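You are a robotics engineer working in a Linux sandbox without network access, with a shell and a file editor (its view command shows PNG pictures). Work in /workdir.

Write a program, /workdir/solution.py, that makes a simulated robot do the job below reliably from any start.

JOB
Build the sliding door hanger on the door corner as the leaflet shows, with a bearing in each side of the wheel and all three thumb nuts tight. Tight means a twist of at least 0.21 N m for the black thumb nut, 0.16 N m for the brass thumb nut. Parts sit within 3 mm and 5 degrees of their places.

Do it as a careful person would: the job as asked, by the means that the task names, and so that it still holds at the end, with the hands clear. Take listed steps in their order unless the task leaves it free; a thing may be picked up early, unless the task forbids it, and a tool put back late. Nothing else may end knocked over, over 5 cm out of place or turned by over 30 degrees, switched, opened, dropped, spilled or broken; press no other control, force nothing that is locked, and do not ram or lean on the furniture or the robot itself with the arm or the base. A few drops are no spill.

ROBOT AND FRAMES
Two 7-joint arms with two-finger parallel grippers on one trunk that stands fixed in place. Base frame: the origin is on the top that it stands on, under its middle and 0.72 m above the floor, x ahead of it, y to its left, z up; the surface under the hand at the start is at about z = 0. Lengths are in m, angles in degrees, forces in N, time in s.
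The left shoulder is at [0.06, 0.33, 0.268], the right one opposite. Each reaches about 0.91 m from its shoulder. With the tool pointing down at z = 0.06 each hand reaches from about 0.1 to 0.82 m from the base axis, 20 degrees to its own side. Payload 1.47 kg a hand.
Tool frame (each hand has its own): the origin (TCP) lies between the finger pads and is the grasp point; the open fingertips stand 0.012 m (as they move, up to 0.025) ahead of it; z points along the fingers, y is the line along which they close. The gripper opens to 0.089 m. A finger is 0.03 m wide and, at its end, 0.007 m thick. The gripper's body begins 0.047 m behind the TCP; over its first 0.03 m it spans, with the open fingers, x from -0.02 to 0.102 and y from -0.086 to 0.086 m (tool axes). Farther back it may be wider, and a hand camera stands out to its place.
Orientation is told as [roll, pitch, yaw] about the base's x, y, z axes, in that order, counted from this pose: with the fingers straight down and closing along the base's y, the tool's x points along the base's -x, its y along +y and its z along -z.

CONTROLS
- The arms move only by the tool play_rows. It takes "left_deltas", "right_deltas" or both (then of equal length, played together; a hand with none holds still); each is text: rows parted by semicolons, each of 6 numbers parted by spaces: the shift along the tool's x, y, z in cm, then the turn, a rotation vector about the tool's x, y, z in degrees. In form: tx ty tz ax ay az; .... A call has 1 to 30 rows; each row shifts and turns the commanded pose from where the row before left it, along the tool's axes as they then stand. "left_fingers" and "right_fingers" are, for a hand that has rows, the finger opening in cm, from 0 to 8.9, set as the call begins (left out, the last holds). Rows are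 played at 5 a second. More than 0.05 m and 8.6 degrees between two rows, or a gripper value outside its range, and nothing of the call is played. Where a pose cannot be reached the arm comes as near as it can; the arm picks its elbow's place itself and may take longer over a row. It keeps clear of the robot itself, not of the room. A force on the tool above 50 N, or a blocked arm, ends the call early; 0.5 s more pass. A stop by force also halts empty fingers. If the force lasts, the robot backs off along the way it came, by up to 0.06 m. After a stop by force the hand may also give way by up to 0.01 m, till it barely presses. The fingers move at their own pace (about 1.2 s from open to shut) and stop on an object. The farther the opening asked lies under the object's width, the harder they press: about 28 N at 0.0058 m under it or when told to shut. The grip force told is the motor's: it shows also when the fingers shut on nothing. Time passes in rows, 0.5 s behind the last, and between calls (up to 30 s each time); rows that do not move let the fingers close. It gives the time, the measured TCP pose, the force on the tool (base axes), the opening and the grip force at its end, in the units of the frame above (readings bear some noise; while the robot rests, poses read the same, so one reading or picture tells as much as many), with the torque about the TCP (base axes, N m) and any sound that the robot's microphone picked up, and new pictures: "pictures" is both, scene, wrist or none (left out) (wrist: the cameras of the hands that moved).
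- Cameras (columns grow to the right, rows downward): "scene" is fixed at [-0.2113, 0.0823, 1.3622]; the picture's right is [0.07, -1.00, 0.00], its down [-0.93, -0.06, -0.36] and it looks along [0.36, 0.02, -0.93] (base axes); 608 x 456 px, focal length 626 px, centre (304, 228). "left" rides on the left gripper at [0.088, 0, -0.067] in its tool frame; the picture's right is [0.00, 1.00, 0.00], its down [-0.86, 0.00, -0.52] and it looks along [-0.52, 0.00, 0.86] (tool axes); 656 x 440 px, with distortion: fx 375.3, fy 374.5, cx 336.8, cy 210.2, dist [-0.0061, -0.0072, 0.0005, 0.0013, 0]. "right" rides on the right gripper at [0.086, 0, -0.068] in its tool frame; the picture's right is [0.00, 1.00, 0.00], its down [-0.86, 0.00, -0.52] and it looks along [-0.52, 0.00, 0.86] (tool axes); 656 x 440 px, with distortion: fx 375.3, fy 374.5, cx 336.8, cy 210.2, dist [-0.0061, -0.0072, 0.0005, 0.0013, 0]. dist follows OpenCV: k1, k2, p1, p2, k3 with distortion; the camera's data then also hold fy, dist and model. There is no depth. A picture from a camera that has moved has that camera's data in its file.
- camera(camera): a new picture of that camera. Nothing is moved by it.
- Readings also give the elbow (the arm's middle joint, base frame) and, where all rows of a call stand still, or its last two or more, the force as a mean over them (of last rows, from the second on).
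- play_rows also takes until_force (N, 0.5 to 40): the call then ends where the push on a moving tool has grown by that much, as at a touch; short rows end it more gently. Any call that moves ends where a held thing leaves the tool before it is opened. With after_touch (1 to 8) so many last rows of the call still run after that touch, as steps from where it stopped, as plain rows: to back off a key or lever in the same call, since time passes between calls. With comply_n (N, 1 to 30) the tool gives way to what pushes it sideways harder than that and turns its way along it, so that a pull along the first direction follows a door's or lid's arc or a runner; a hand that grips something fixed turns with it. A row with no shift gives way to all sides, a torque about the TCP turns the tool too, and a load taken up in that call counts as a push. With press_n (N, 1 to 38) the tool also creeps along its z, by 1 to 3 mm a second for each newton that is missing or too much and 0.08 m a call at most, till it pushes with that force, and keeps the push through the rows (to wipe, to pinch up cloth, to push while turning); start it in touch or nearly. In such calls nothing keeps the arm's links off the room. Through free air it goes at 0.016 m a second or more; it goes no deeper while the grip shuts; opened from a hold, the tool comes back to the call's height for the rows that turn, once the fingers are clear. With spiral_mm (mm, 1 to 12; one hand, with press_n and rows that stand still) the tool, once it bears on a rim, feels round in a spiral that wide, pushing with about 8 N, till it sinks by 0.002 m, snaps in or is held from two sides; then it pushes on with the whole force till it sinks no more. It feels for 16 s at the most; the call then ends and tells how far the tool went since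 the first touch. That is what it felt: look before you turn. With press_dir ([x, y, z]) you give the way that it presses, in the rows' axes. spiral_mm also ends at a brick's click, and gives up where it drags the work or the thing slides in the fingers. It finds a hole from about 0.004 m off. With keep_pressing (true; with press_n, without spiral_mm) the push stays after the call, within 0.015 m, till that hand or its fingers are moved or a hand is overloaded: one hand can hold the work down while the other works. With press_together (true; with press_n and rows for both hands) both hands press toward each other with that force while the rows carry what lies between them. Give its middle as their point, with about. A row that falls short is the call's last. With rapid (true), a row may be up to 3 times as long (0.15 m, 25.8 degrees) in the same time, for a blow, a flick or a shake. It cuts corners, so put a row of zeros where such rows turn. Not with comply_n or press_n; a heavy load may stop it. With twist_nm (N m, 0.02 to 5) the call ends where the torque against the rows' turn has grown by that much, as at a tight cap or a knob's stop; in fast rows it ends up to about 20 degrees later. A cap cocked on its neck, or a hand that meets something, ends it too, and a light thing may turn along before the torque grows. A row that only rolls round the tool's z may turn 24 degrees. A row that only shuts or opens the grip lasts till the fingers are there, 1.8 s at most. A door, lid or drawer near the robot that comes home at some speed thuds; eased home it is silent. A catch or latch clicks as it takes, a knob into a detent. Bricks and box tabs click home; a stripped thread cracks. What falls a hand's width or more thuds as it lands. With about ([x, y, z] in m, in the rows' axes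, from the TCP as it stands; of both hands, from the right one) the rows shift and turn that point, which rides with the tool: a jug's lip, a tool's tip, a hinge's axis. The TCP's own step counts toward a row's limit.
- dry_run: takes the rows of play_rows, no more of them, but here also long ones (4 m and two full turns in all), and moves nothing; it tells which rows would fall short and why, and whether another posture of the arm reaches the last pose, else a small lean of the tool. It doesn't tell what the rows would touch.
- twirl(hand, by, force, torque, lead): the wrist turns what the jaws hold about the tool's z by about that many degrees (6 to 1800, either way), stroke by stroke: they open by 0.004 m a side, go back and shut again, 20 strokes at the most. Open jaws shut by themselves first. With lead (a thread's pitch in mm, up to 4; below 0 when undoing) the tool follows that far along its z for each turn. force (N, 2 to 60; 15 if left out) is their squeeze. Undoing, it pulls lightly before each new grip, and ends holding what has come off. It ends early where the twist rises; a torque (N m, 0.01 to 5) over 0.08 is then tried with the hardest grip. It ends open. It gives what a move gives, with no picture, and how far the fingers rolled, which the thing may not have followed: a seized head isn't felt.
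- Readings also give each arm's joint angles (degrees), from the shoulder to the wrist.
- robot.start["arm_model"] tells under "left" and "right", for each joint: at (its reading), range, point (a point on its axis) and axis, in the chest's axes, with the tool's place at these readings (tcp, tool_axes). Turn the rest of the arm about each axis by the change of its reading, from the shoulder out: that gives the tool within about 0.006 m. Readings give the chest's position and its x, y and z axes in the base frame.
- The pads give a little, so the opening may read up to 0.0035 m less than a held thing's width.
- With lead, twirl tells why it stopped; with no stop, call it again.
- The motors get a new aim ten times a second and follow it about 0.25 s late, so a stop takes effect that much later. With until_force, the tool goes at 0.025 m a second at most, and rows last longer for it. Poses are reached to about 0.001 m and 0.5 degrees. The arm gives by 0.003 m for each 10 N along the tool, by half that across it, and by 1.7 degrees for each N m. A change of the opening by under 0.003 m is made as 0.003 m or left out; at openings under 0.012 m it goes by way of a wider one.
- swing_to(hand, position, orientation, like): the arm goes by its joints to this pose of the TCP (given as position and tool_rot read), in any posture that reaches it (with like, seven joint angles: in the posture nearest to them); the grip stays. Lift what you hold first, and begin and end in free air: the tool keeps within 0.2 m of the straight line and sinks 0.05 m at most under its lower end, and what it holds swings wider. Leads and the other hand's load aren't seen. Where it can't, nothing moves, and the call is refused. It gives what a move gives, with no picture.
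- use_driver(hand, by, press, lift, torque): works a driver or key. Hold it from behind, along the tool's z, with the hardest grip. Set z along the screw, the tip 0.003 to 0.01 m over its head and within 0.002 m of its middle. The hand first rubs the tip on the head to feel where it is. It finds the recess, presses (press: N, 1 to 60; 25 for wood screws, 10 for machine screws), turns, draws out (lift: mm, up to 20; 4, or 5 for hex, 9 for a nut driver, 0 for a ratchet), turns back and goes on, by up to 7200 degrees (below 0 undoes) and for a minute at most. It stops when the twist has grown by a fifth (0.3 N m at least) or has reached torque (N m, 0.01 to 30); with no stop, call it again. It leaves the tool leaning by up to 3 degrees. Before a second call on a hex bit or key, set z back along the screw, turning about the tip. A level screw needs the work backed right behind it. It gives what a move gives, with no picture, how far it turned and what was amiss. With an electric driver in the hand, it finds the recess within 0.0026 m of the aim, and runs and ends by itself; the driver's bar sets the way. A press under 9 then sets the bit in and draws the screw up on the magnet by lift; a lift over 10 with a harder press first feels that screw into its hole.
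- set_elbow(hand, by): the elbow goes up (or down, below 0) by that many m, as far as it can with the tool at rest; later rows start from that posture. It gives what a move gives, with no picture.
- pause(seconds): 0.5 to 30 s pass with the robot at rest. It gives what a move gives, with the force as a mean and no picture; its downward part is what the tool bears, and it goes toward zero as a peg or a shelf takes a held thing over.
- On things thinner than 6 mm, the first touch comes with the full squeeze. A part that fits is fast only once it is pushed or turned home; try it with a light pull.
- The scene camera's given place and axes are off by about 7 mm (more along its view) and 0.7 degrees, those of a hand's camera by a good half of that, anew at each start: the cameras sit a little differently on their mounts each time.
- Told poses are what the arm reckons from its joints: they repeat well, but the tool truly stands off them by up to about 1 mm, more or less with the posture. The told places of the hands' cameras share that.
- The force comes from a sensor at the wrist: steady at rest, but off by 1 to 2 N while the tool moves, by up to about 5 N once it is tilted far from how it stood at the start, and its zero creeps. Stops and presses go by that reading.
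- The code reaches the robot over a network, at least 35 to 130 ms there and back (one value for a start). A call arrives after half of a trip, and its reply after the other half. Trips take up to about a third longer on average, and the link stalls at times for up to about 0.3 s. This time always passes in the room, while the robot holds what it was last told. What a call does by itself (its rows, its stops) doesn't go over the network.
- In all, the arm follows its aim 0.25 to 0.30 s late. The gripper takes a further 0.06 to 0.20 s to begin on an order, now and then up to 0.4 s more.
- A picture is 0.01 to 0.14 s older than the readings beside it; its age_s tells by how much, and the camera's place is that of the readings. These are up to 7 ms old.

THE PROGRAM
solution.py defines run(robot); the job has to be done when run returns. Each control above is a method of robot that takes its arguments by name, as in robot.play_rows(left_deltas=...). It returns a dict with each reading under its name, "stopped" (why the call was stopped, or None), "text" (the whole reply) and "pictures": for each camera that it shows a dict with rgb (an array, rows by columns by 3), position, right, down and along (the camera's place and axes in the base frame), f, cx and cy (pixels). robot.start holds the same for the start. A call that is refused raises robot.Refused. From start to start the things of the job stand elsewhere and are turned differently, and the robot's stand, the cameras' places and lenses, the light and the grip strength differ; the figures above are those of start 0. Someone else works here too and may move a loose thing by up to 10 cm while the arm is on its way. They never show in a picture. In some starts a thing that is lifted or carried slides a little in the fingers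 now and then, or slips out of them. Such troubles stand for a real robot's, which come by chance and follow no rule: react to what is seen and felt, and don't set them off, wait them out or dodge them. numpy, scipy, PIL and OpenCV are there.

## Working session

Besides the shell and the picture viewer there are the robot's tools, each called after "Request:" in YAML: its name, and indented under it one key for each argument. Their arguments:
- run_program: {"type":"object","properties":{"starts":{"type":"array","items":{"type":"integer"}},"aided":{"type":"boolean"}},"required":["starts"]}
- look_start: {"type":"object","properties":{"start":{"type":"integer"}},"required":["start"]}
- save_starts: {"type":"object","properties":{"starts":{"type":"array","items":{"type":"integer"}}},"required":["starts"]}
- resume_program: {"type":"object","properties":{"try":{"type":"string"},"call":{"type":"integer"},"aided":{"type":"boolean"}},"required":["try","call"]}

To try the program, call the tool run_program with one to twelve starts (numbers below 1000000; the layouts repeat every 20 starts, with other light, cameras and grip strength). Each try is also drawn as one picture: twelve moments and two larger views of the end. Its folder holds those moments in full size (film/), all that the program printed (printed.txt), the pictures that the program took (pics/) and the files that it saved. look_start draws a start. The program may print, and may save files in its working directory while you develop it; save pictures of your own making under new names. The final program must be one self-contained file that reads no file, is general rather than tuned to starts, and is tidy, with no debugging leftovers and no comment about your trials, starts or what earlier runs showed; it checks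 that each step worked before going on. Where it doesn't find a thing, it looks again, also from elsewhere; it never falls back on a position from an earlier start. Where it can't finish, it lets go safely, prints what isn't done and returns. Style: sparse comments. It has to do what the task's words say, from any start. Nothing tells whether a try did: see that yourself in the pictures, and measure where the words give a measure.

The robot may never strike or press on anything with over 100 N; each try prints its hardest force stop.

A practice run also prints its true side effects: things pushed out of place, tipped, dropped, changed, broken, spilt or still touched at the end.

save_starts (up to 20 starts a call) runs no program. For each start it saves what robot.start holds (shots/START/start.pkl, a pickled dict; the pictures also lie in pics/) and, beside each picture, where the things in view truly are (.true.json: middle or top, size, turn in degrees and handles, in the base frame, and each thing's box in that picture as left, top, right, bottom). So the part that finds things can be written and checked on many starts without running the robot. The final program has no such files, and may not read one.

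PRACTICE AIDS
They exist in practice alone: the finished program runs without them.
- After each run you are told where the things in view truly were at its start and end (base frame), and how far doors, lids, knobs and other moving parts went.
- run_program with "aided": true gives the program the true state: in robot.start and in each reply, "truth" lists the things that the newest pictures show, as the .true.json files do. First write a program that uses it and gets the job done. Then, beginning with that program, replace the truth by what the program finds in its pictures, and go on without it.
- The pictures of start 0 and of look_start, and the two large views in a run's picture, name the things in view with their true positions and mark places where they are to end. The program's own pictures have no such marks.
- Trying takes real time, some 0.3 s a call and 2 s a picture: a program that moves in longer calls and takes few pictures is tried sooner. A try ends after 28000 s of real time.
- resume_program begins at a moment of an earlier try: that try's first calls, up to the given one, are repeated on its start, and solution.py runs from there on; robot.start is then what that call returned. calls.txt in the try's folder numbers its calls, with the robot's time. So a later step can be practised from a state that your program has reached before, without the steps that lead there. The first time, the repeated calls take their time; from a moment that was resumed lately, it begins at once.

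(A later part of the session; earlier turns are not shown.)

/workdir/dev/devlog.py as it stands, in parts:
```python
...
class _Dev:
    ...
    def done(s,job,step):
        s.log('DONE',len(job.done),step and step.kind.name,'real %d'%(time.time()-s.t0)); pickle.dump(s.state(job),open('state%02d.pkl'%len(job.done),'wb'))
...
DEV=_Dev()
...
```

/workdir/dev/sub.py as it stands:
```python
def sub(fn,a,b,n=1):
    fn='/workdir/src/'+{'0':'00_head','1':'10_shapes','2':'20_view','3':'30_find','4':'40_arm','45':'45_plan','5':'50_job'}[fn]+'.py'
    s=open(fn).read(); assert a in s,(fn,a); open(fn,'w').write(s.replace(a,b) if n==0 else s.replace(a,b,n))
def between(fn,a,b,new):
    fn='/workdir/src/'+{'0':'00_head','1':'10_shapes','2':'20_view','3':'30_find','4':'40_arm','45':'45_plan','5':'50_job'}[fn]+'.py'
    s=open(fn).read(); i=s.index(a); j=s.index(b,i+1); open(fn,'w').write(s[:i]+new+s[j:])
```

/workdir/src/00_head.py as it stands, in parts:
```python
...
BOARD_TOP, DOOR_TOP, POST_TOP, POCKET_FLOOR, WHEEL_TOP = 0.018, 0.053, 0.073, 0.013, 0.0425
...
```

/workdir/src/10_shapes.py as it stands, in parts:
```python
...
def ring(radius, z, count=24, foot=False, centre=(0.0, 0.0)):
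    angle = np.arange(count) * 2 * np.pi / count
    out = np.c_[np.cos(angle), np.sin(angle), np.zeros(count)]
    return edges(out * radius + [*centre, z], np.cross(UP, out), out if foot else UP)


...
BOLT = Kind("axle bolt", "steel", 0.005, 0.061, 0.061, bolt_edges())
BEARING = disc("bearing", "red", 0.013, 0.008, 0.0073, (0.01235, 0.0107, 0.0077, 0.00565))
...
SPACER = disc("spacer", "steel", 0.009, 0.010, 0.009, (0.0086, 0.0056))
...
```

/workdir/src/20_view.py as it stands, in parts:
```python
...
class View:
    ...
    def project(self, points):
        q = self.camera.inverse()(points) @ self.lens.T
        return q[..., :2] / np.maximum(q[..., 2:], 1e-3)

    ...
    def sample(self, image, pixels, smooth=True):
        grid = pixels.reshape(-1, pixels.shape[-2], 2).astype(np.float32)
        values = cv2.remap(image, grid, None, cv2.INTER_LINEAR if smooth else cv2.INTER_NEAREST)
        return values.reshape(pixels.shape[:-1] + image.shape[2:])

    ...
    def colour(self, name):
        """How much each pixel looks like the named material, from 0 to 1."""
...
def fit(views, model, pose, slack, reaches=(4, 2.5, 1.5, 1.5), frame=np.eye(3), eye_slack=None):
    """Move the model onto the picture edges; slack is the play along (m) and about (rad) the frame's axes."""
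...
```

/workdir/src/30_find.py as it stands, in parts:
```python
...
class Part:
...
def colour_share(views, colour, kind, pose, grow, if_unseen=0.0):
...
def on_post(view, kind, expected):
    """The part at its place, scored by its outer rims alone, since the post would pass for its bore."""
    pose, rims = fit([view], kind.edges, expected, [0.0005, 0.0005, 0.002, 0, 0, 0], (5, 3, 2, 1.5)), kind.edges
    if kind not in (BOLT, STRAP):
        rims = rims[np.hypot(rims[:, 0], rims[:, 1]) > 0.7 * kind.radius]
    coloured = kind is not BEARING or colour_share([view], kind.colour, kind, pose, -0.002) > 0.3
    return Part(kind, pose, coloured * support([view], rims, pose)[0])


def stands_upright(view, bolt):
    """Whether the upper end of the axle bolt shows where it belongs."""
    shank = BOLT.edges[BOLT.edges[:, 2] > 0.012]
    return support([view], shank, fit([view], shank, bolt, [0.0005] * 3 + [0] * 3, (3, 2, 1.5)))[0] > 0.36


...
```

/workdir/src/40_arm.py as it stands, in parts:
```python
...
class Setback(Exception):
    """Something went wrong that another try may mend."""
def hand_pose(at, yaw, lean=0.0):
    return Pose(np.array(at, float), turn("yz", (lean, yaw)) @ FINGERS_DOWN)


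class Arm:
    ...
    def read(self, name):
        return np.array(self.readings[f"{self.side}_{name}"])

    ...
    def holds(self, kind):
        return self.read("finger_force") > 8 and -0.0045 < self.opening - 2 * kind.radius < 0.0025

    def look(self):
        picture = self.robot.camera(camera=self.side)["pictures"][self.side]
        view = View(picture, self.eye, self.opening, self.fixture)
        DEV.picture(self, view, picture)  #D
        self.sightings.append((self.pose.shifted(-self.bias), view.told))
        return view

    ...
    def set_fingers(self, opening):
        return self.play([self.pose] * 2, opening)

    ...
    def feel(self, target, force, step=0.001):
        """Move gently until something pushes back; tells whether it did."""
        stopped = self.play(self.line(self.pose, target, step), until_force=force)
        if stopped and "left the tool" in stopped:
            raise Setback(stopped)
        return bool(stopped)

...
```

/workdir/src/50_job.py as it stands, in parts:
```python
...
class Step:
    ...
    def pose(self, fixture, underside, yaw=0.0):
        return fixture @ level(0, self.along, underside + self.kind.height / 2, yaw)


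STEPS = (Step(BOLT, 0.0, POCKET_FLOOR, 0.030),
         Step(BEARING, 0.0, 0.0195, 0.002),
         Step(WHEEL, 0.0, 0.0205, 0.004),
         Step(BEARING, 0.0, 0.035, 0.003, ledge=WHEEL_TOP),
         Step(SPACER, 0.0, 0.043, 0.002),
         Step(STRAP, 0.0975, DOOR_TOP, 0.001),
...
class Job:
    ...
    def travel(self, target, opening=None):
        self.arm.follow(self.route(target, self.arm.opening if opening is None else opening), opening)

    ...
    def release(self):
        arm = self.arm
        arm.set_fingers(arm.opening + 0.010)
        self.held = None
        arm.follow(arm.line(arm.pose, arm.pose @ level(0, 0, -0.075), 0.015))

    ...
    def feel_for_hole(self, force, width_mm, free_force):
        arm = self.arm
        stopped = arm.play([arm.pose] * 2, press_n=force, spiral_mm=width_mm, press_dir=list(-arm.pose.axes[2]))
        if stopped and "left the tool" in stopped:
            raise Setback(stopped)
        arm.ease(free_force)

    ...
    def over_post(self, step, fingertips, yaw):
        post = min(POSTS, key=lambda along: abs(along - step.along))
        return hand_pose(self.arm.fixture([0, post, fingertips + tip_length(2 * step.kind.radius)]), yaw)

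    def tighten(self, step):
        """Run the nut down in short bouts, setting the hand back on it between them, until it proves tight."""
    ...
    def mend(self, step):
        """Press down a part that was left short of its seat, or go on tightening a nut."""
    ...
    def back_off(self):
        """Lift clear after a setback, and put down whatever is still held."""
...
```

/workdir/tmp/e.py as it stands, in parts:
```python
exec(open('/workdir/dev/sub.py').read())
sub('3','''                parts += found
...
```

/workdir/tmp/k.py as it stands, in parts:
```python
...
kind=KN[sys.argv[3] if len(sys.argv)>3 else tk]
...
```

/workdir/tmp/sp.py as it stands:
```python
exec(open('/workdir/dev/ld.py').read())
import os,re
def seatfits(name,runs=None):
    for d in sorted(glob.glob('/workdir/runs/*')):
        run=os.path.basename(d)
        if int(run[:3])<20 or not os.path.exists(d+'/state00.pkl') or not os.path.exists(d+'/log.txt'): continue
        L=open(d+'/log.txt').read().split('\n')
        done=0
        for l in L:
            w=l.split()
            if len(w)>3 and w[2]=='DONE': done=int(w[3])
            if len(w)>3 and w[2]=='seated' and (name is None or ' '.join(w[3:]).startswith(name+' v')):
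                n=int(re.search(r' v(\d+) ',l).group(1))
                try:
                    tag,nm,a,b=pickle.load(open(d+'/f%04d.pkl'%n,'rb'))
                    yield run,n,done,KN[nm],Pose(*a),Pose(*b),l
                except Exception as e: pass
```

```bash
cd /workdir && cat > tmp/e1.py <<'E'
exec(open('/workdir/dev/sub.py').read())
sub('3','''    coloured = kind is not BEARING or colour_share([view], kind.colour, kind, pose, -0.002) > 0.3
''','''    face = pose(ring(0.0092 if kind is BEARING else 0.0075, kind.height / 2)[:, :3])
    red = view.sample(view.colour("red"), view.project(face)).mean() / 255
    coloured = {BEARING: red > 0.3, SPACER: red < 0.05}.get(kind, True)  # the spacer hides the bearing's red seal
''')
E
python tmp/e1.py; python tmp/s4.py | sed -n 2,9p; awk '$3!="dry"' runs/035_start224/log.txt | grep -n INJECT; awk '$3!="dry"' runs/035_start224/log.txt | sed -n '/INJECT bearing/,$p' | cut -c1-210 | head -40
```

```text
(1, 'neg') bearing 31 [0. 0. 0. 0. 0.] 
(1, 'pos') bearing 29 [0.48 0.53 0.6  0.65 0.68] 
(2, 'neg') wheel 29 [0.01 0.01 0.03 0.06 0.06] 
(2, 'pos') wheel 28 [0.5  0.53 0.58 0.63 0.64] 
(3, 'neg') bearing 28 [0. 0. 0. 0. 0.] 
(3, 'pos') bearing 28 [0.   0.57 0.62 0.65 0.67] 
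(4, 'neg') spacer 28 [0.   0.   0.   0.   0.17] [0.01 0.18 0.21 0.25 0.33]
(4, 'pos') spacer 25 [0.48 0.53 0.57 0.65 0.73] [0. 0. 0. 0. 0.]
56:82 138 INJECT axle bolt [0.4184 -0.1795 0.1047] [0.0179 -0.1048] -1 -1
156:206 389 INJECT bearing [0.3995 -0.0747 0.1160] [-0.0010 -0.0000] 3 -3
206 389 INJECT bearing [0.3995 -0.0747 0.1160] [-0.0010 -0.0000] 3 -3
206 389 PRINT bearing: let go for practice
206 389 SETBACK bearing let go for practice
207 390  cmd r play_rows {'right_deltas': 2} [0.3998 -0.0743 0.1360] [-0.2, 0.0, 180.0] F [0.3, -0.3, 0.0] o 0.0459 0.0000 j [72, -1, -35, 135, -1, 46, 38]  
208 392  cmd r play_rows {'right_deltas': 4, 'right_fingers': 1.4000000000000001} [0.4000 -0.0743 0.1433] [-0.2, 0.0, 180.0] F [0.1, -0.2, 0.1] o 0.0139 0.1000 j [72, -2, -35, 134, -2, 48, 38]  
209 397  cmd r play_rows {'right_deltas': 30, 'until_force': 6} [0.4005 -0.0738 0.1020] [-0.2, 0.0, 180.0] F [0.5, -0.3, 1.1] o 0.0143 0.9000 j [71, 4, -34, 136, 3, 41, 34] STOP stopped in row 23 (right hand): 
210 399  cmd r play_rows {'right_deltas': 2, 'right_fingers': 2.43} [0.4005 -0.0737 0.1019] [-0.2, 0.0, 180.0] F [0.6, -0.2, 0.0] o 0.0245 0.1000 j [71, 4, -34, 136, 3, 41, 34]  
211 401  cmd r play_rows {'right_deltas': 7} [0.3996 -0.0740 0.1772] [-0.2, 0.0, 180.0] F [0.4, 0.3, -0.2] o 0.0245 0.1000 j [70, -6, -33, 131, -4, 54, 40]  
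212 401 seated bearing v212 score 0.00 moved [-0.3, 0.0, 1.2] tilt 0.0 err [ -0.   -0.1 -49.3] tilt 23
213 403  cmd r play_rows {'right_deltas': 5, 'right_fingers': 6.0} [0.4005 -0.0745 0.1343] [0.2, 0.0, -180.0] F [0.4, -0.2, -0.3] o 0.0605 0.0000 j [70, -1, -33, 134, -1, 46, 38]  
214 403 seated bearing v214 score 0.00 moved [-0.1, -0.2, 0.5] tilt 0.0 err [  0.2  -0.4 -50. ] tilt 23
215 406  cmd r play_rows {'right_deltas': 12, 'right_fingers': 6.0} [0.4002 -0.0737 0.1351] [0.2, 0.1, -119.9] F [0.4, 0.1, -0.3] o 0.0605 0.0000 j [68, -1, -31, 134, -1, 46, -22]  
216 406 seated bearing v216 score 0.00 moved [0.3, -0.3, 0.8] tilt 0.0 err [  0.6  -0.4 -49.7] tilt 23
217 411  cmd r play_rows {'right_deltas': 18, 'right_fingers': 6.0} [0.4004 -0.0738 0.1355] [0.1, 0.0, 129.9] F [0.4, -0.2, 0.2] o 0.0605 0.0000 j [63, -1, -26, 134, -1, 47, 87]  
218 411 seated bearing v218 score 0.00 moved [0.3, 0.2, -0.3] tilt 0.0 err [  0.5   0.  -50.8] tilt 23
218 411 PRINT bearing: the axle bolt has been knocked over
218 411 SETBACK bearing the axle bolt has been knocked over
219 413  cmd r play_rows {'right_deltas': 6, 'right_fingers': 8.9} [0.4006 -0.0751 0.2503] [0.0, 0.1, 116.9] F [0.3, 0.0, 0.1] o 0.0887 0.1000 j [61, -10, -22, 123, -4, 66, 103]  
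221 415  cmd r play_rows {'right_deltas': 6} [0.4009 -0.0750 0.2498] [-0.2, 0.0, -143.2] F [0.3, 0.0, -0.3] o 0.0887 0.1000 j [69, -11, -30, 123, -6, 66, 5]  
223 417  cmd r play_rows {'right_deltas': 6} [0.4007 -0.0751 0.2500] [-0.1, -0.1, -43.3] F [0.3, 0.4, -0.3] o 0.0887 0.0000 j [79, -12, -40, 123, -8, 67, -93]  
224 417 stock [('strap', [0.219, 0.078, 0.021], 2, 0.76), ('wheel', [0.238, -0.11, 0.01], 0, 0.69), ('bearing', [0.57, 0.05, 0.004], 0, 0.66)]
226 423  cmd r play_rows {'right_deltas': 8, 'right_fingers': 8.9} [0.3305 -0.0642 0.1602] [0.2, 0.1, -8.1] F [0.1, -0.1, -0.4] o 0.0887 0.1000 j [87, -16, -41, 142, -13, 52, -117]  
229 426  cmd r play_rows {'right_deltas': 10, 'right_fingers': 8.9} [0.3592 -0.0194 0.1600] [-0.1, 0.0, -53.2] F [0.1, -0.1, -0.2] o 0.0887 0.1000 j [84, -3, -37, 131, -2, 51, -79]  
232 429  cmd r play_rows {'right_deltas': 10, 'right_fingers': 8.9} [0.4096 -0.0048 0.1598] [0.0, -0.1, -98.1] F [0.4, 0.2, -0.6] o 0.0887 0.0000 j [84, 8, -43, 122, 7, 53, -44]  
235 432  cmd r play_rows {'right_deltas': 10, 'right_fingers': 8.9} [0.4567 -0.0334 0.1601] [0.1, 0.0, -143.0] F [0.1, -0.1, -0.6] o 0.0887 0.0000 j [81, 13, -47, 117, 12, 54, -9]  
238 435  cmd r play_rows {'right_deltas': 10, 'right_fingers': 8.9} [0.4700 -0.0839 0.1602] [-0.1, 0.0, 172.0] F [0.5, -0.1, -0.2] o 0.0887 0.0000 j [85, 11, -56, 121, 11, 53, 31]  
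241 438  cmd r play_rows {'right_deltas': 10, 'right_fingers': 8.9} [0.4425 -0.1307 0.1602] [-0.1, 0.1, 126.8] F [0.4, 0.1, 0.0] o 0.0887 0.0000 j [92, -6, -64, 132, -6, 51, 86]  
244 441  cmd r play_rows {'right_deltas': 10, 'right_fingers': 8.9} [0.3906 -0.1438 0.1603] [0.1, 0.1, 81.7] F [0.1, -0.2, -0.4] o 0.0887 0.1000 j [79, -18, -49, 141, -17, 53, 141]  
245 441 stock [('strap', [0.219, 0.079, 0.02], 1, 0.74), ('bearing', [0.57, 0.05, 0.004], 0, 0.61), ('wheel', [0.238, -0.11, 0.011], 0, 0.6), ('axle bolt', [0.265, 0.05, 0.016], 89, 0.41), ('axle bolt', [0.4, -
246 466  cmd r play_rows {'right_deltas': 8, 'right_fingers': 8.9} [0.3997 -0.0746 0.2501] [-0.1, -0.2, 117.1] F [0.6, -0.1, -0.1] o 0.0887 0.0000 j [91, -15, -50, 123, -12, 67, 110]  
248 468  cmd r play_rows {'right_deltas': 6} [0.3998 -0.0751 0.2502] [-0.1, -0.3, -143.0] F [0.6, 0.1, -0.2] o 0.0887 0.1000 j [111, -25, -65, 122, -24, 71, 19]  
250 470  cmd r play_rows {'right_deltas': 6} [0.3998 -0.0746 0.2496] [-0.4, -0.4, -43.4] F [0.2, 0.0, -0.1] o 0.0887 0.1000 j [127, -46, -70, 120, -43, 83, -64]  
251 470 stock [('strap', [0.219, 0.079, 0.02], 2, 0.77), ('wheel', [0.238, -0.11, 0.01], 0, 0.68), ('bearing', [0.57, 0.05, 0.004], 0, 0.66)]
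253 476  cmd r play_rows {'right_deltas': 8, 'right_fingers': 8.9} [0.3308 -0.0647 0.1608] [0.1, -0.2, -8.2] F [0.5, -0.4, -0.3] o 0.0887 0.1000 j [129, -56, -72, 137, -54, 76, -85]  
256 479  cmd r play_rows {'right_deltas': 10, 'right_fingers': 8.9} [0.3584 -0.0193 0.1599] [0.1, 0.1, -53.0] F [0.0, -0.2, -0.3] o 0.0887 0.0000 j [138, -43, -82, 128, -47, 68, -46]  
259 482  cmd r play_rows {'right_deltas': 10, 'right_fingers': 8.9} [0.4094 -0.0053 0.1598] [-0.2, -0.3, -98.1] F [0.0, 0.0, -0.3] o 0.0887 0.0000 j [148, -34, -96, 119, -39, 64, -11]  
262 485  cmd r play_rows {'right_deltas': 10, 'right_fingers': 8.9} [0.4557 -0.0328 0.1597] [-0.3, 0.3, -143.3] F [0.1, -0.1, -0.1] o 0.0887 0.0000 j [149, -28, -105, 116, -31, 59, 22]  
265 488  cmd r play_rows {'right_deltas': 10, 'right_fingers': 8.9} [0.4697 -0.0848 0.1600] [0.0, 0.1, 172.0] F [0.2, 0.4, -0.4] o 0.0887 0.1000 j [143, -18, -108, 121, -21, 55, 54]  
268 491  cmd r play_rows {'right_deltas': 10, 'right_fingers': 8.9} [0.4422 -0.1310 0.1607] [0.0, 0.2, 127.2] F [0.2, -0.3, -0.2] o 0.0887 0.0000 j [134, 8, -108, 131, 10, 52, 73]  
271 494  cmd r play_rows {'right_deltas': 10, 'right_fingers': 8.9} [0.3895 -0.1435 0.1594] [0.0, 0.1, 81.4] F [0.4, -0.3, -0.5] o 0.0887 0.1000 j [141, 29, -115, 140, 31, 57, 103]  
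```

```bash
cd /workdir && grep -E '^209 ' runs/035_start224/log.txt | cut -c170-600; python tmp/v.py 035_start224:212 035_start224:214 035_start224:216 035_start224:218; cat tmp/v.py
```

```text
34] STOP stopped in row 23 (right hand): the force on the tool changed by as much as was asked; the commanded pose now lies on the row's line, as far along as the tool got
exec(open('/workdir/dev/ld.py').read())
ims=[]
for a in sys.argv[1:]:
    run,n=a.split(':'); v=runview(run,int(n)); ims.append((np.clip(v.image/255,0,1)**0.75*255).astype(np.uint8))
sheet(ims,2)
```

View /workdir/tmp/a.png

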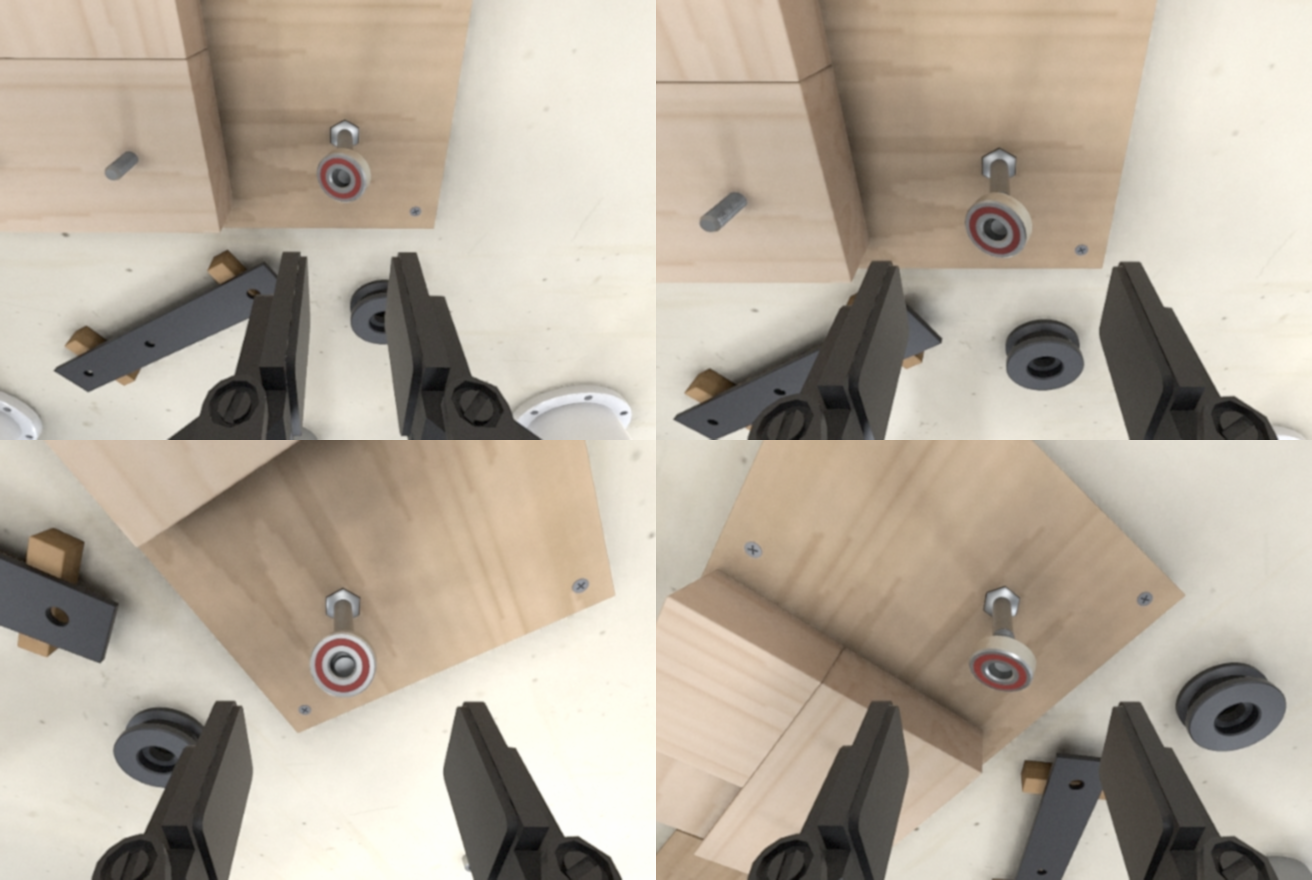

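```bash
cd /workdir && cat > tmp/e1.py <<'E'
exec(open('/workdir/dev/sub.py').read())
between('5','    def mend(self, step):','    def back_off(self):','''    def mend(self, step):
        """Press down a part that was left short of its seat, or go on tightening a nut."""
        arm, kind, self.at_post = self.arm, step.kind, False
        if kind is BOLT:
            return
        opening, height = (2 * kind.radius + 0.014, step.bite + 0.003) if step.tight else (0.014, kind.height - 0.001)
        self.travel(self.over_post(step, POST_TOP + 0.045, 180), opening)
        goal, free_force = self.over_post(step, step.seat + height, 180), arm.read("force")
        for force in (5, 7, 9, 11):
            if arm.pose.at[2] > goal.at[2] + 0.003 and arm.feel(goal, force, 0.002) and force == 7:
                self.feel_for_hole(force, 3, free_force)
        if step.tight:
            arm.set_fingers(2 * kind.radius - 0.008)
            if not arm.holds(kind):
                raise Setback("it is not on its post")
            self.tighten(step)
        self.release()

    def shows(self, view, step):
        expected = step.pose(self.arm.fixture, step.seat)
        seen = on_post(view, step.kind, expected)
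        DEV.fit("seated", view, seen, Part(step.kind, expected, 0))  #D
        return abs(seen.pose.at[2] - expected.at[2]) < 0.0025 and seen.score > (0.3 if step.seat > DOOR_TOP else 0.42)

    def is_seated(self, step):
        """Look whether the part sits at its place, from other sides too if need be, and whether the axle stands."""
        arm, axle_stands = self.arm, step not in STEPS[1:5]
        for side in (None, 180, 240, 130):
            if side:
                self.travel(hand_pose(arm.fixture([0, step.along, 0.135]), side), 0.06)
            view = arm.look()
            axle_stands = (axle_stands or stands_upright(view, STEPS[0].pose(arm.fixture, POCKET_FLOOR))
                           or self.shows(view, self.done[-1]))
            if axle_stands and self.shows(view, step):
                return True
        if not axle_stands:
            self.done, self.undone, self.last_place = [], self.done, self.fixture.at
            raise Setback("the axle bolt has been knocked over")
        return False

''')
E
python tmp/e1.py; for r in 215 203 218; do echo == $r; awk '$3!="dry" && $3!="cmd"' runs/035_start$r/log.txt | tac | sed '/INJECT/q' | tac | cut -c1-260 | sed "s/'//g" | head -14; done; cat tmp/k.py
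```

```text
== 215
83 139 INJECT axle bolt [0.3503 -0.1258 0.0874] [-0.0003 -0.0010] -2 2
83 139 PRINT axle bolt: let go for practice
83 139 SETBACK axle bolt let go for practice
85 140 seated axle bolt v85 score 0.27 moved [-0.6, -0.4, 2.3] tilt 0.0 err [7.5 3.2 0.8] tilt 16 dyaw 1.0
87 142 seated axle bolt v87 score 0.24 moved [-0.3, -0.8, 1.6] tilt 0.0 err [7.9 2.7 0.1] tilt 16 dyaw 1.0
89 146 seated axle bolt v89 score 0.30 moved [-0.7, -0.0, 2.9] tilt 0.0 err [7.4 3.5 1.4] tilt 16 dyaw 1.0
91 150 seated axle bolt v91 score 0.29 moved [-0.9, -0.3, 2.8] tilt 0.0 err [7.2 3.3 1.3] tilt 16 dyaw 1.0
91 150 PRINT axle bolt: it is not seen at its place
91 150 SETBACK axle bolt it is not seen at its place
97 156 stock [(spacer, [0.366, -0.24, 0.005], 0, 0.8), (bearing, [0.28, -0.23, 0.004], 0, 0.78), (bearing, [0.438, -0.365, 0.004], 0, 0.7), (strap, [0.169, 0.018, 0.019], 1, 0.68), (spacer, [0.351, -0.127, 0.022], 0, 0.4)]
118 181 stock [(spacer, [0.366, -0.24, 0.005], 0, 0.78), (bearing, [0.279, -0.23, 0.004], 0, 0.77), (strap, [0.17, 0.018, 0.021], 1, 0.65), (bearing, [0.438, -0.364, 0.005], 0, 0.65), (spacer, [0.351, -0.127, 0.023], 0, 0.36)]
164 270 stock [(black thumb nut, [0.36, 0.271, 0.018], 0, 0.81), (brass thumb nut, [0.169, 0.261, 0.006], 0, 0.8), (black thumb nut, [0.505, 0.367, 0.006], 0, 0.76), (wheel, [0.342, -0.412, 0.011], 0, 0.73), (brass washer, [0.294, 0.251, 0.024], 0, 0
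170 309 stock []
191 332 stock []
== 203
322 616 INJECT wheel [0.2726 -0.1408 0.1081] [-0.1274 -0.0660] -11 25
322 616 PRINT wheel: let go for practice
322 616 SETBACK wheel let go for practice
329 626 stock [(strap, [0.272, -0.065, 0.021], 1, 0.64)]
346 645 stock [(strap, [0.271, -0.065, 0.021], 1, 0.54)]
370 696 PRINT wheel: swing_to was refused: it found no way there; nothing moved
370 696 SETBACK wheel swing_to was refused: it found no way there; nothing moved
416 766 stock [(black thumb nut, [0.18, 0.283, 0.006], 0, 0.83), (spacer, [0.4, -0.412, 0.004], 0, 0.77), (black thumb nut, [0.597, 0.229, 0.006], 0, 0.76), (brass thumb nut, [0.365, 0.46, 0.007], 0, 0.75), (black washer, [0.356, 0.369, 0.024], 0, 0.
422 800 stock [(spacer, [0.399, -0.413, 0.005], 0, 0.72), (bearing, [0.269, 0.061, 0.004], 0, 0.56), (strap, [0.272, -0.072, 0.021], 1, 0.39)]
443 826 stock [(spacer, [0.399, -0.413, 0.004], 0, 0.72), (strap, [0.272, -0.072, 0.021], 0, 0.39)]
449 848 stock []
464 869 stock []
549 1030 stock [(spacer, [0.399, -0.412, 0.005], 0, 0.86), (brass thumb nut, [0.365, 0.46, 0.006], 0, 0.83), (black thumb nut, [0.597, 0.229, 0.006], 0, 0.82), (black thumb nut, [0.18, 0.284, 0.006], 0, 0.79), (brass washer, [0.366, 0.249, 0.024], 0,
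549 1030 PRINT Stopped: no wheel was found. Not fitted: wheel, bearing, spacer, strap, brass washer, black washer, black washer, black thumb nut, black thumb nut, brass thumb nut.
== 218
406 784 INJECT brass washer [0.3569 -0.1871 0.1236] [0.0076 0.0384] 1 -1
406 784 PRINT brass washer: let go for practice
406 784 SETBACK brass washer let go for practice
412 798 seated brass washer v412 score 0.02 moved [0.3, 0.1, -2.0] tilt 0.0 err [ -9.  -54.1  -2.5] tilt 0
414 800 seated brass washer v414 score 0.06 moved [0.0, 0.2, -0.1] tilt 0.0 err [ -9.2 -54.1  -0.6] tilt 0
416 803 seated brass washer v416 score 0.04 moved [0.7, -0.2, -2.1] tilt 0.0 err [ -8.6 -54.5  -2.6] tilt 0
418 808 seated brass washer v418 score 0.04 moved [0.7, 0.4, -1.3] tilt 0.0 err [ -8.5 -53.9  -1.8] tilt 0
418 808 PRINT brass washer: it is not seen at its place
418 808 SETBACK brass washer it is not seen at its place
426 824 stock []
447 848 stock []
493 920 stock [(black thumb nut, [0.533, 0.166, 0.006], 0, 0.71), (black washer, [0.284, 0.204, 0.024], 0, 0.69), (black washer, [0.257, 0.258, 0.024], 0, 0.68), (brass thumb nut, [0.399, 0.076, 0.006], 0, 0.66), (black thumb nut, [0.298, 0.311, 0.01
577 1086 stock [(brass thumb nut, [0.399, 0.075, 0.006], 0, 0.72), (black thumb nut, [0.298, 0.311, 0.018], 0, 0.69), (black thumb nut, [0.534, 0.166, 0.006], 0, 0.67), (black washer, [0.256, 0.259, 0.023], 0, 0.66), (black washer, [0.284, 0.205, 0.0
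577 1086 PRINT Stopped: no brass washer was found. Not fitted: brass washer, black washer, black washer, black thumb nut, black thumb nut, brass thumb nut.
# k.py run call : redo a take_stock offline and draw the parts of one kind
exec(open('/workdir/dev/ld.py').read())
run=sys.argv[1]; ns,near,tk,done=pickle.load(open('/workdir/runs/%s/k%04d.pkl'%(run,int(sys.argv[2])),'rb'))
kind=KN[sys.argv[3] if len(sys.argv)>3 else tk]
S=pickle.load(open('/workdir/runs/%s/state00.pkl'%run,'rb')); fx=Pose(*S['fixture']); L=Pose(*S['leaflet'])
vs=[runview(run,n) for n in ns]
for v in vs: v.mask_fingers(0.003); v.mask(leaflet_corners(L))
t0=time.time()
P=find_parts(vs,Map() if near is None else Map(near[0]-.24,near[0]+.24,near[1]-.24,near[1]+.24),fx,KINDS,tk and KN[tk])
print('time',time.time()-t0,{(tuple(t['centre']),t['tilt']) for v in vs for t in v.truth if NAMES.get(t['name']) is kind})
ims=[]
for p in [p for p in P if p.kind is kind][:4]:
    print(p.pose.at*1e3,p.pose.axes[:,2],round(p.score,2))
    n=best_views(vs,p.pose.at,4); ims+=[crop(v,kind,p.pose,250,label='%d %.2f'%(v.n,p.score)) for v in (n*4)[:4]]
if ims: sheet(ims,4)
```

```bash
cd /workdir && python tmp/v.py 035_start215:87 035_start215:89 035_start203:324 035_start203:326 035_start203:328 035_start218:414; grep -E '^(346|3[56][0-9]|370) ' runs/035_start203/log.txt | grep -v dry | cut -c1-170 | tail -5
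```

```text
365 690  cmd l play_rows {'left_deltas': 10, 'left_fingers': 8.9} [0.2303 0.1307 0.2993] [-0.2, 0.0, 100.4] F [-0.3, -0.2, -0.2] o 0.0887 0.0000 j [-74, 58, 146, 139, -29
367 692  cmd l play_rows {'left_deltas': 5} [0.2303 0.1305 0.2991] [-0.4, 0.0, -179.4] F [-0.4, -0.1, -0.3] o 0.0887 0.1000 j [-97, 48, 158, 141, -16, 86, 69]  
369 696  cmd l play_rows {'left_deltas': 18} [0.3888 0.5587 0.2473] [0.4, -0.4, -145.1] F [-0.2, -0.3, -0.3] o 0.0887 0.2000 j [-127, 53, 115, 124, -46, 86, 39]  
370 696 PRINT wheel: swing_to was refused: it found no way there; nothing moved
370 696 SETBACK wheel swing_to was refused: it found no way there; nothing movedTraceback (most recent call last):
  File "/workdir/tmp/v.py", line 4, in <module>
    run,n=a.split(':'); v=runview(run,int(n)); ims.append((np.clip(v.image/255,0,1)**0.75*255).astype(np.uint8))
                          ~~~~~~~^^^^^^^^^^^^
  File "<string>", line 52, in runview
FileNotFoundError: [Errno 2] No such file or directory: '/workdir/runs/035_start203/v0324.pkl'
```

```bash
cd /workdir && ls runs/035_start203/v03[2-4]*.pkl | tr '\n' ' '; python tmp/v.py 035_start215:87 035_start215:89 035_start203:325 035_start203:327 035_start203:329 035_start218:414; grep -E '^(3[2-9][0-9]) ' runs/035_start203/log.txt | grep -v dry | sed -E 's/\{.*\}//; s/F \[[^]]*\]//' | cut -c1-140 | head -40
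```

```text
runs/035_start203/v0325.pkl runs/035_start203/v0327.pkl runs/035_start203/v0329.pkl runs/035_start203/v0332.pkl runs/035_start203/v0335.pkl runs/035_start203/v0338.pkl runs/035_start203/v0341.pkl runs/035_start203/v0344.pkl runs/035_start203/v0348.pkl 320 613  cmd l play_rows  [0.2728 -0.1409 0.1292] [10.1, 25.2, 134.0]  o 0.0569 20.8 j [23, 7, 40, 140, -14, 8, 27]  
321 614  cmd l play_rows  [0.2728 -0.1407 0.1301] [10.1, 25.2, 134.0]  o 0.0772 0.1000 j [23, 7, 40, 140, -14, 8, 27]  
322 616  cmd l play_rows  [0.2726 -0.1408 0.1081] [0.1, 0.0, 134.3]  o 0.0772 0.0000 j [29, 22, 39, 115, -18, 49, 33]  
322 616 INJECT wheel [0.2726 -0.1408 0.1081] [-0.1274 -0.0660] -11 25
322 616 PRINT wheel: let go for practice
322 616 SETBACK wheel let go for practice
323 617  cmd l play_rows  [0.2730 -0.1412 0.1355] [0.1, 0.1, 134.3]  o 0.0772 0.2000 j [28, 19, 41, 114, -16, 52, 31]  
324 622  cmd l play_rows  [0.2729 -0.1417 0.2493] [-0.1, -0.1, 14.3]  o 0.0887 0.1000 j [8, 17, 65, 103, -17, 70, -88]  
326 624  cmd l play_rows  [0.2727 -0.1414 0.2492] [-0.2, 0.0, 114.2]  o 0.0887 0.1000 j [21, 12, 49, 103, -10, 69, 7]  
328 626  cmd l play_rows  [0.2732 -0.1412 0.2497] [-0.4, -0.1, -145.7]  o 0.0887 0.1000 j [31, 10, 37, 103, -6, 69, 105]  
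329 626 stock [('strap', [0.272, -0.065, 0.021], 1, 0.64)]
331 632  cmd l play_rows  [0.2972 -0.0752 0.1596] [-0.1, -0.1, -110.8]  o 0.0887 0.0000 j [28, 5, 32, 124, -3, 52, 131]  
334 636  cmd l play_rows  [0.3360 -0.1122 0.1604] [-0.1, -0.1, -155.6]  o 0.0887 0.1000 j [24, 17, 37, 111, -12, 56, 91]  
337 639  cmd l play_rows  [0.3387 -0.1660 0.1600] [-0.2, 0.1, 159.3]  o 0.0887 0.0000 j [26, 28, 41, 98, -21, 61, 54]  
340 642  cmd l play_rows  [0.3012 -0.2041 0.1595] [-0.2, 0.0, 114.4]  o 0.0887 0.1000 j [28, 34, 48, 93, -28, 65, 17]  
343 645  cmd l play_rows  [0.2482 -0.2061 0.1604] [-0.1, 0.1, 69.5]  o 0.0887 0.1000 j [24, 36, 58, 98, -33, 66, -19]  
346 645 stock [('strap', [0.271, -0.065, 0.021], 1, 0.54)]
347 666  cmd l play_rows  [0.3232 0.4196 0.2984] [0.1, 0.4, 63.9]  o 0.0887 0.1000 j [-123, 68, 138, 135, -39, 102, -88]  
349 668  cmd l play_rows  [0.3237 0.4198 0.2986] [-0.1, 0.4, 153.8]  o 0.0887 0.0000 j [-148, 52, 146, 138, -26, 88, -16]  
351 670  cmd l play_rows  [0.3234 0.4197 0.2989] [0.0, 0.4, -116.5]  o 0.0887 0.0000 j [-148, 51, 147, 138, -26, 88, 74]  
353 672  cmd l play_rows  [0.3235 0.4196 0.2988] [0.1, 0.4, -26.2]  o 0.0887 0.0000 j [-155, 48, 150, 138, -22, 86, 160]  
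355 676  cmd l play_rows  [0.3398 0.1101 0.3001] [-0.1, -0.1, -83.0]  o 0.0887 0.1000 j [-113, 27, 157, 128, -10, 77, 145]  
357 678  cmd l play_rows  [0.3403 0.1102 0.3004] [0.0, -0.1, -173.5]  o 0.0887 0.2000 j [-94, 32, 142, 127, -19, 79, 63]  
359 680  cmd l play_rows  [0.3408 0.1105 0.2998] [-0.1, -0.2, 97.0]  o 0.0887 0.0000 j [-72, 44, 130, 126, -32, 87, -14]  
361 682  cmd l play_rows  [0.3403 0.1105 0.2999] [0.0, -0.1, 7.0]  o 0.0887 0.1000 j [-55, 62, 127, 124, -46, 100, -90]  
363 687  cmd l play_rows  [0.4697 0.0801 0.3006] [0.1, 0.0, 148.8]  o 0.0887 0.1000 j [-52, 21, 95, 104, -21, 79, 16]  
365 690  cmd l play_rows  [0.2303 0.1307 0.2993] [-0.2, 0.0, 100.4]  o 0.0887 0.0000 j [-74, 58, 146, 139, -29, 93, 4]  
367 692  cmd l play_rows  [0.2303 0.1305 0.2991] [-0.4, 0.0, -179.4]  o 0.0887 0.1000 j [-97, 48, 158, 141, -16, 86, 69]  
369 696  cmd l play_rows  [0.3888 0.5587 0.2473] [0.4, -0.4, -145.1]  o 0.0887 0.2000 j [-127, 53, 115, 124, -46, 86, 39]  
370 696 PRINT wheel: swing_to was refused: it found no way there; nothing moved
370 696 SETBACK wheel swing_to was refused: it found no way there; nothing moved
371 702  cmd l play_rows  [0.3199 0.4197 0.2996] [-0.1, -0.2, 64.0]  o 0.0887 0.2000 j [-107, 82, 139, 134, -47, 116, -75]  
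373 704  cmd l play_rows  [0.3200 0.4195 0.2994] [-0.2, -0.7, 154.2]  o 0.0887 0.1000 j [-128, 64, 139, 136, -37, 100, -1]  
375 706  cmd l play_rows  [0.3201 0.4198 0.2992] [-0.1, -0.8, -116.2]  o 0.0887 0.1000 j [-149, 52, 146, 138, -25, 89, 73]  
377 708  cmd l play_rows  [0.3202 0.4195 0.2999] [-0.1, -1.0, -25.7]  o 0.0887 0.1000 j [-156, 50, 151, 139, -22, 86, 160]  
379 712  cmd l play_rows  [0.3386 0.1099 0.3003] [-0.1, -0.1, -83.4]  o 0.0887 0.0000 j [-114, 27, 157, 128, -10, 77, 145]  
381 714  cmd l play_rows  [0.3388 0.1104 0.3001] [0.0, 0.0, -173.4]  o 0.0887 0.0000 j [-95, 32, 143, 128, -19, 79, 63]  
383 716  cmd l play_rows  [0.3387 0.1100 0.3003] [-0.1, 0.0, 96.8]  o 0.0887 0.0000 j [-74, 43, 131, 126, -31, 86, -15]  
385 718  cmd l play_rows  [0.3386 0.1102 0.2998] [0.2, 0.2, 6.9]  o 0.0887 0.0000 j [-55, 61, 127, 124, -45, 100, -90]  
387 723  cmd l play_rows  [0.4700 0.0798 0.3007] [-0.1, 0.2, 148.6]  o 0.0887 0.0000 j [-53, 20, 95, 104, -20, 78, 16]  
```

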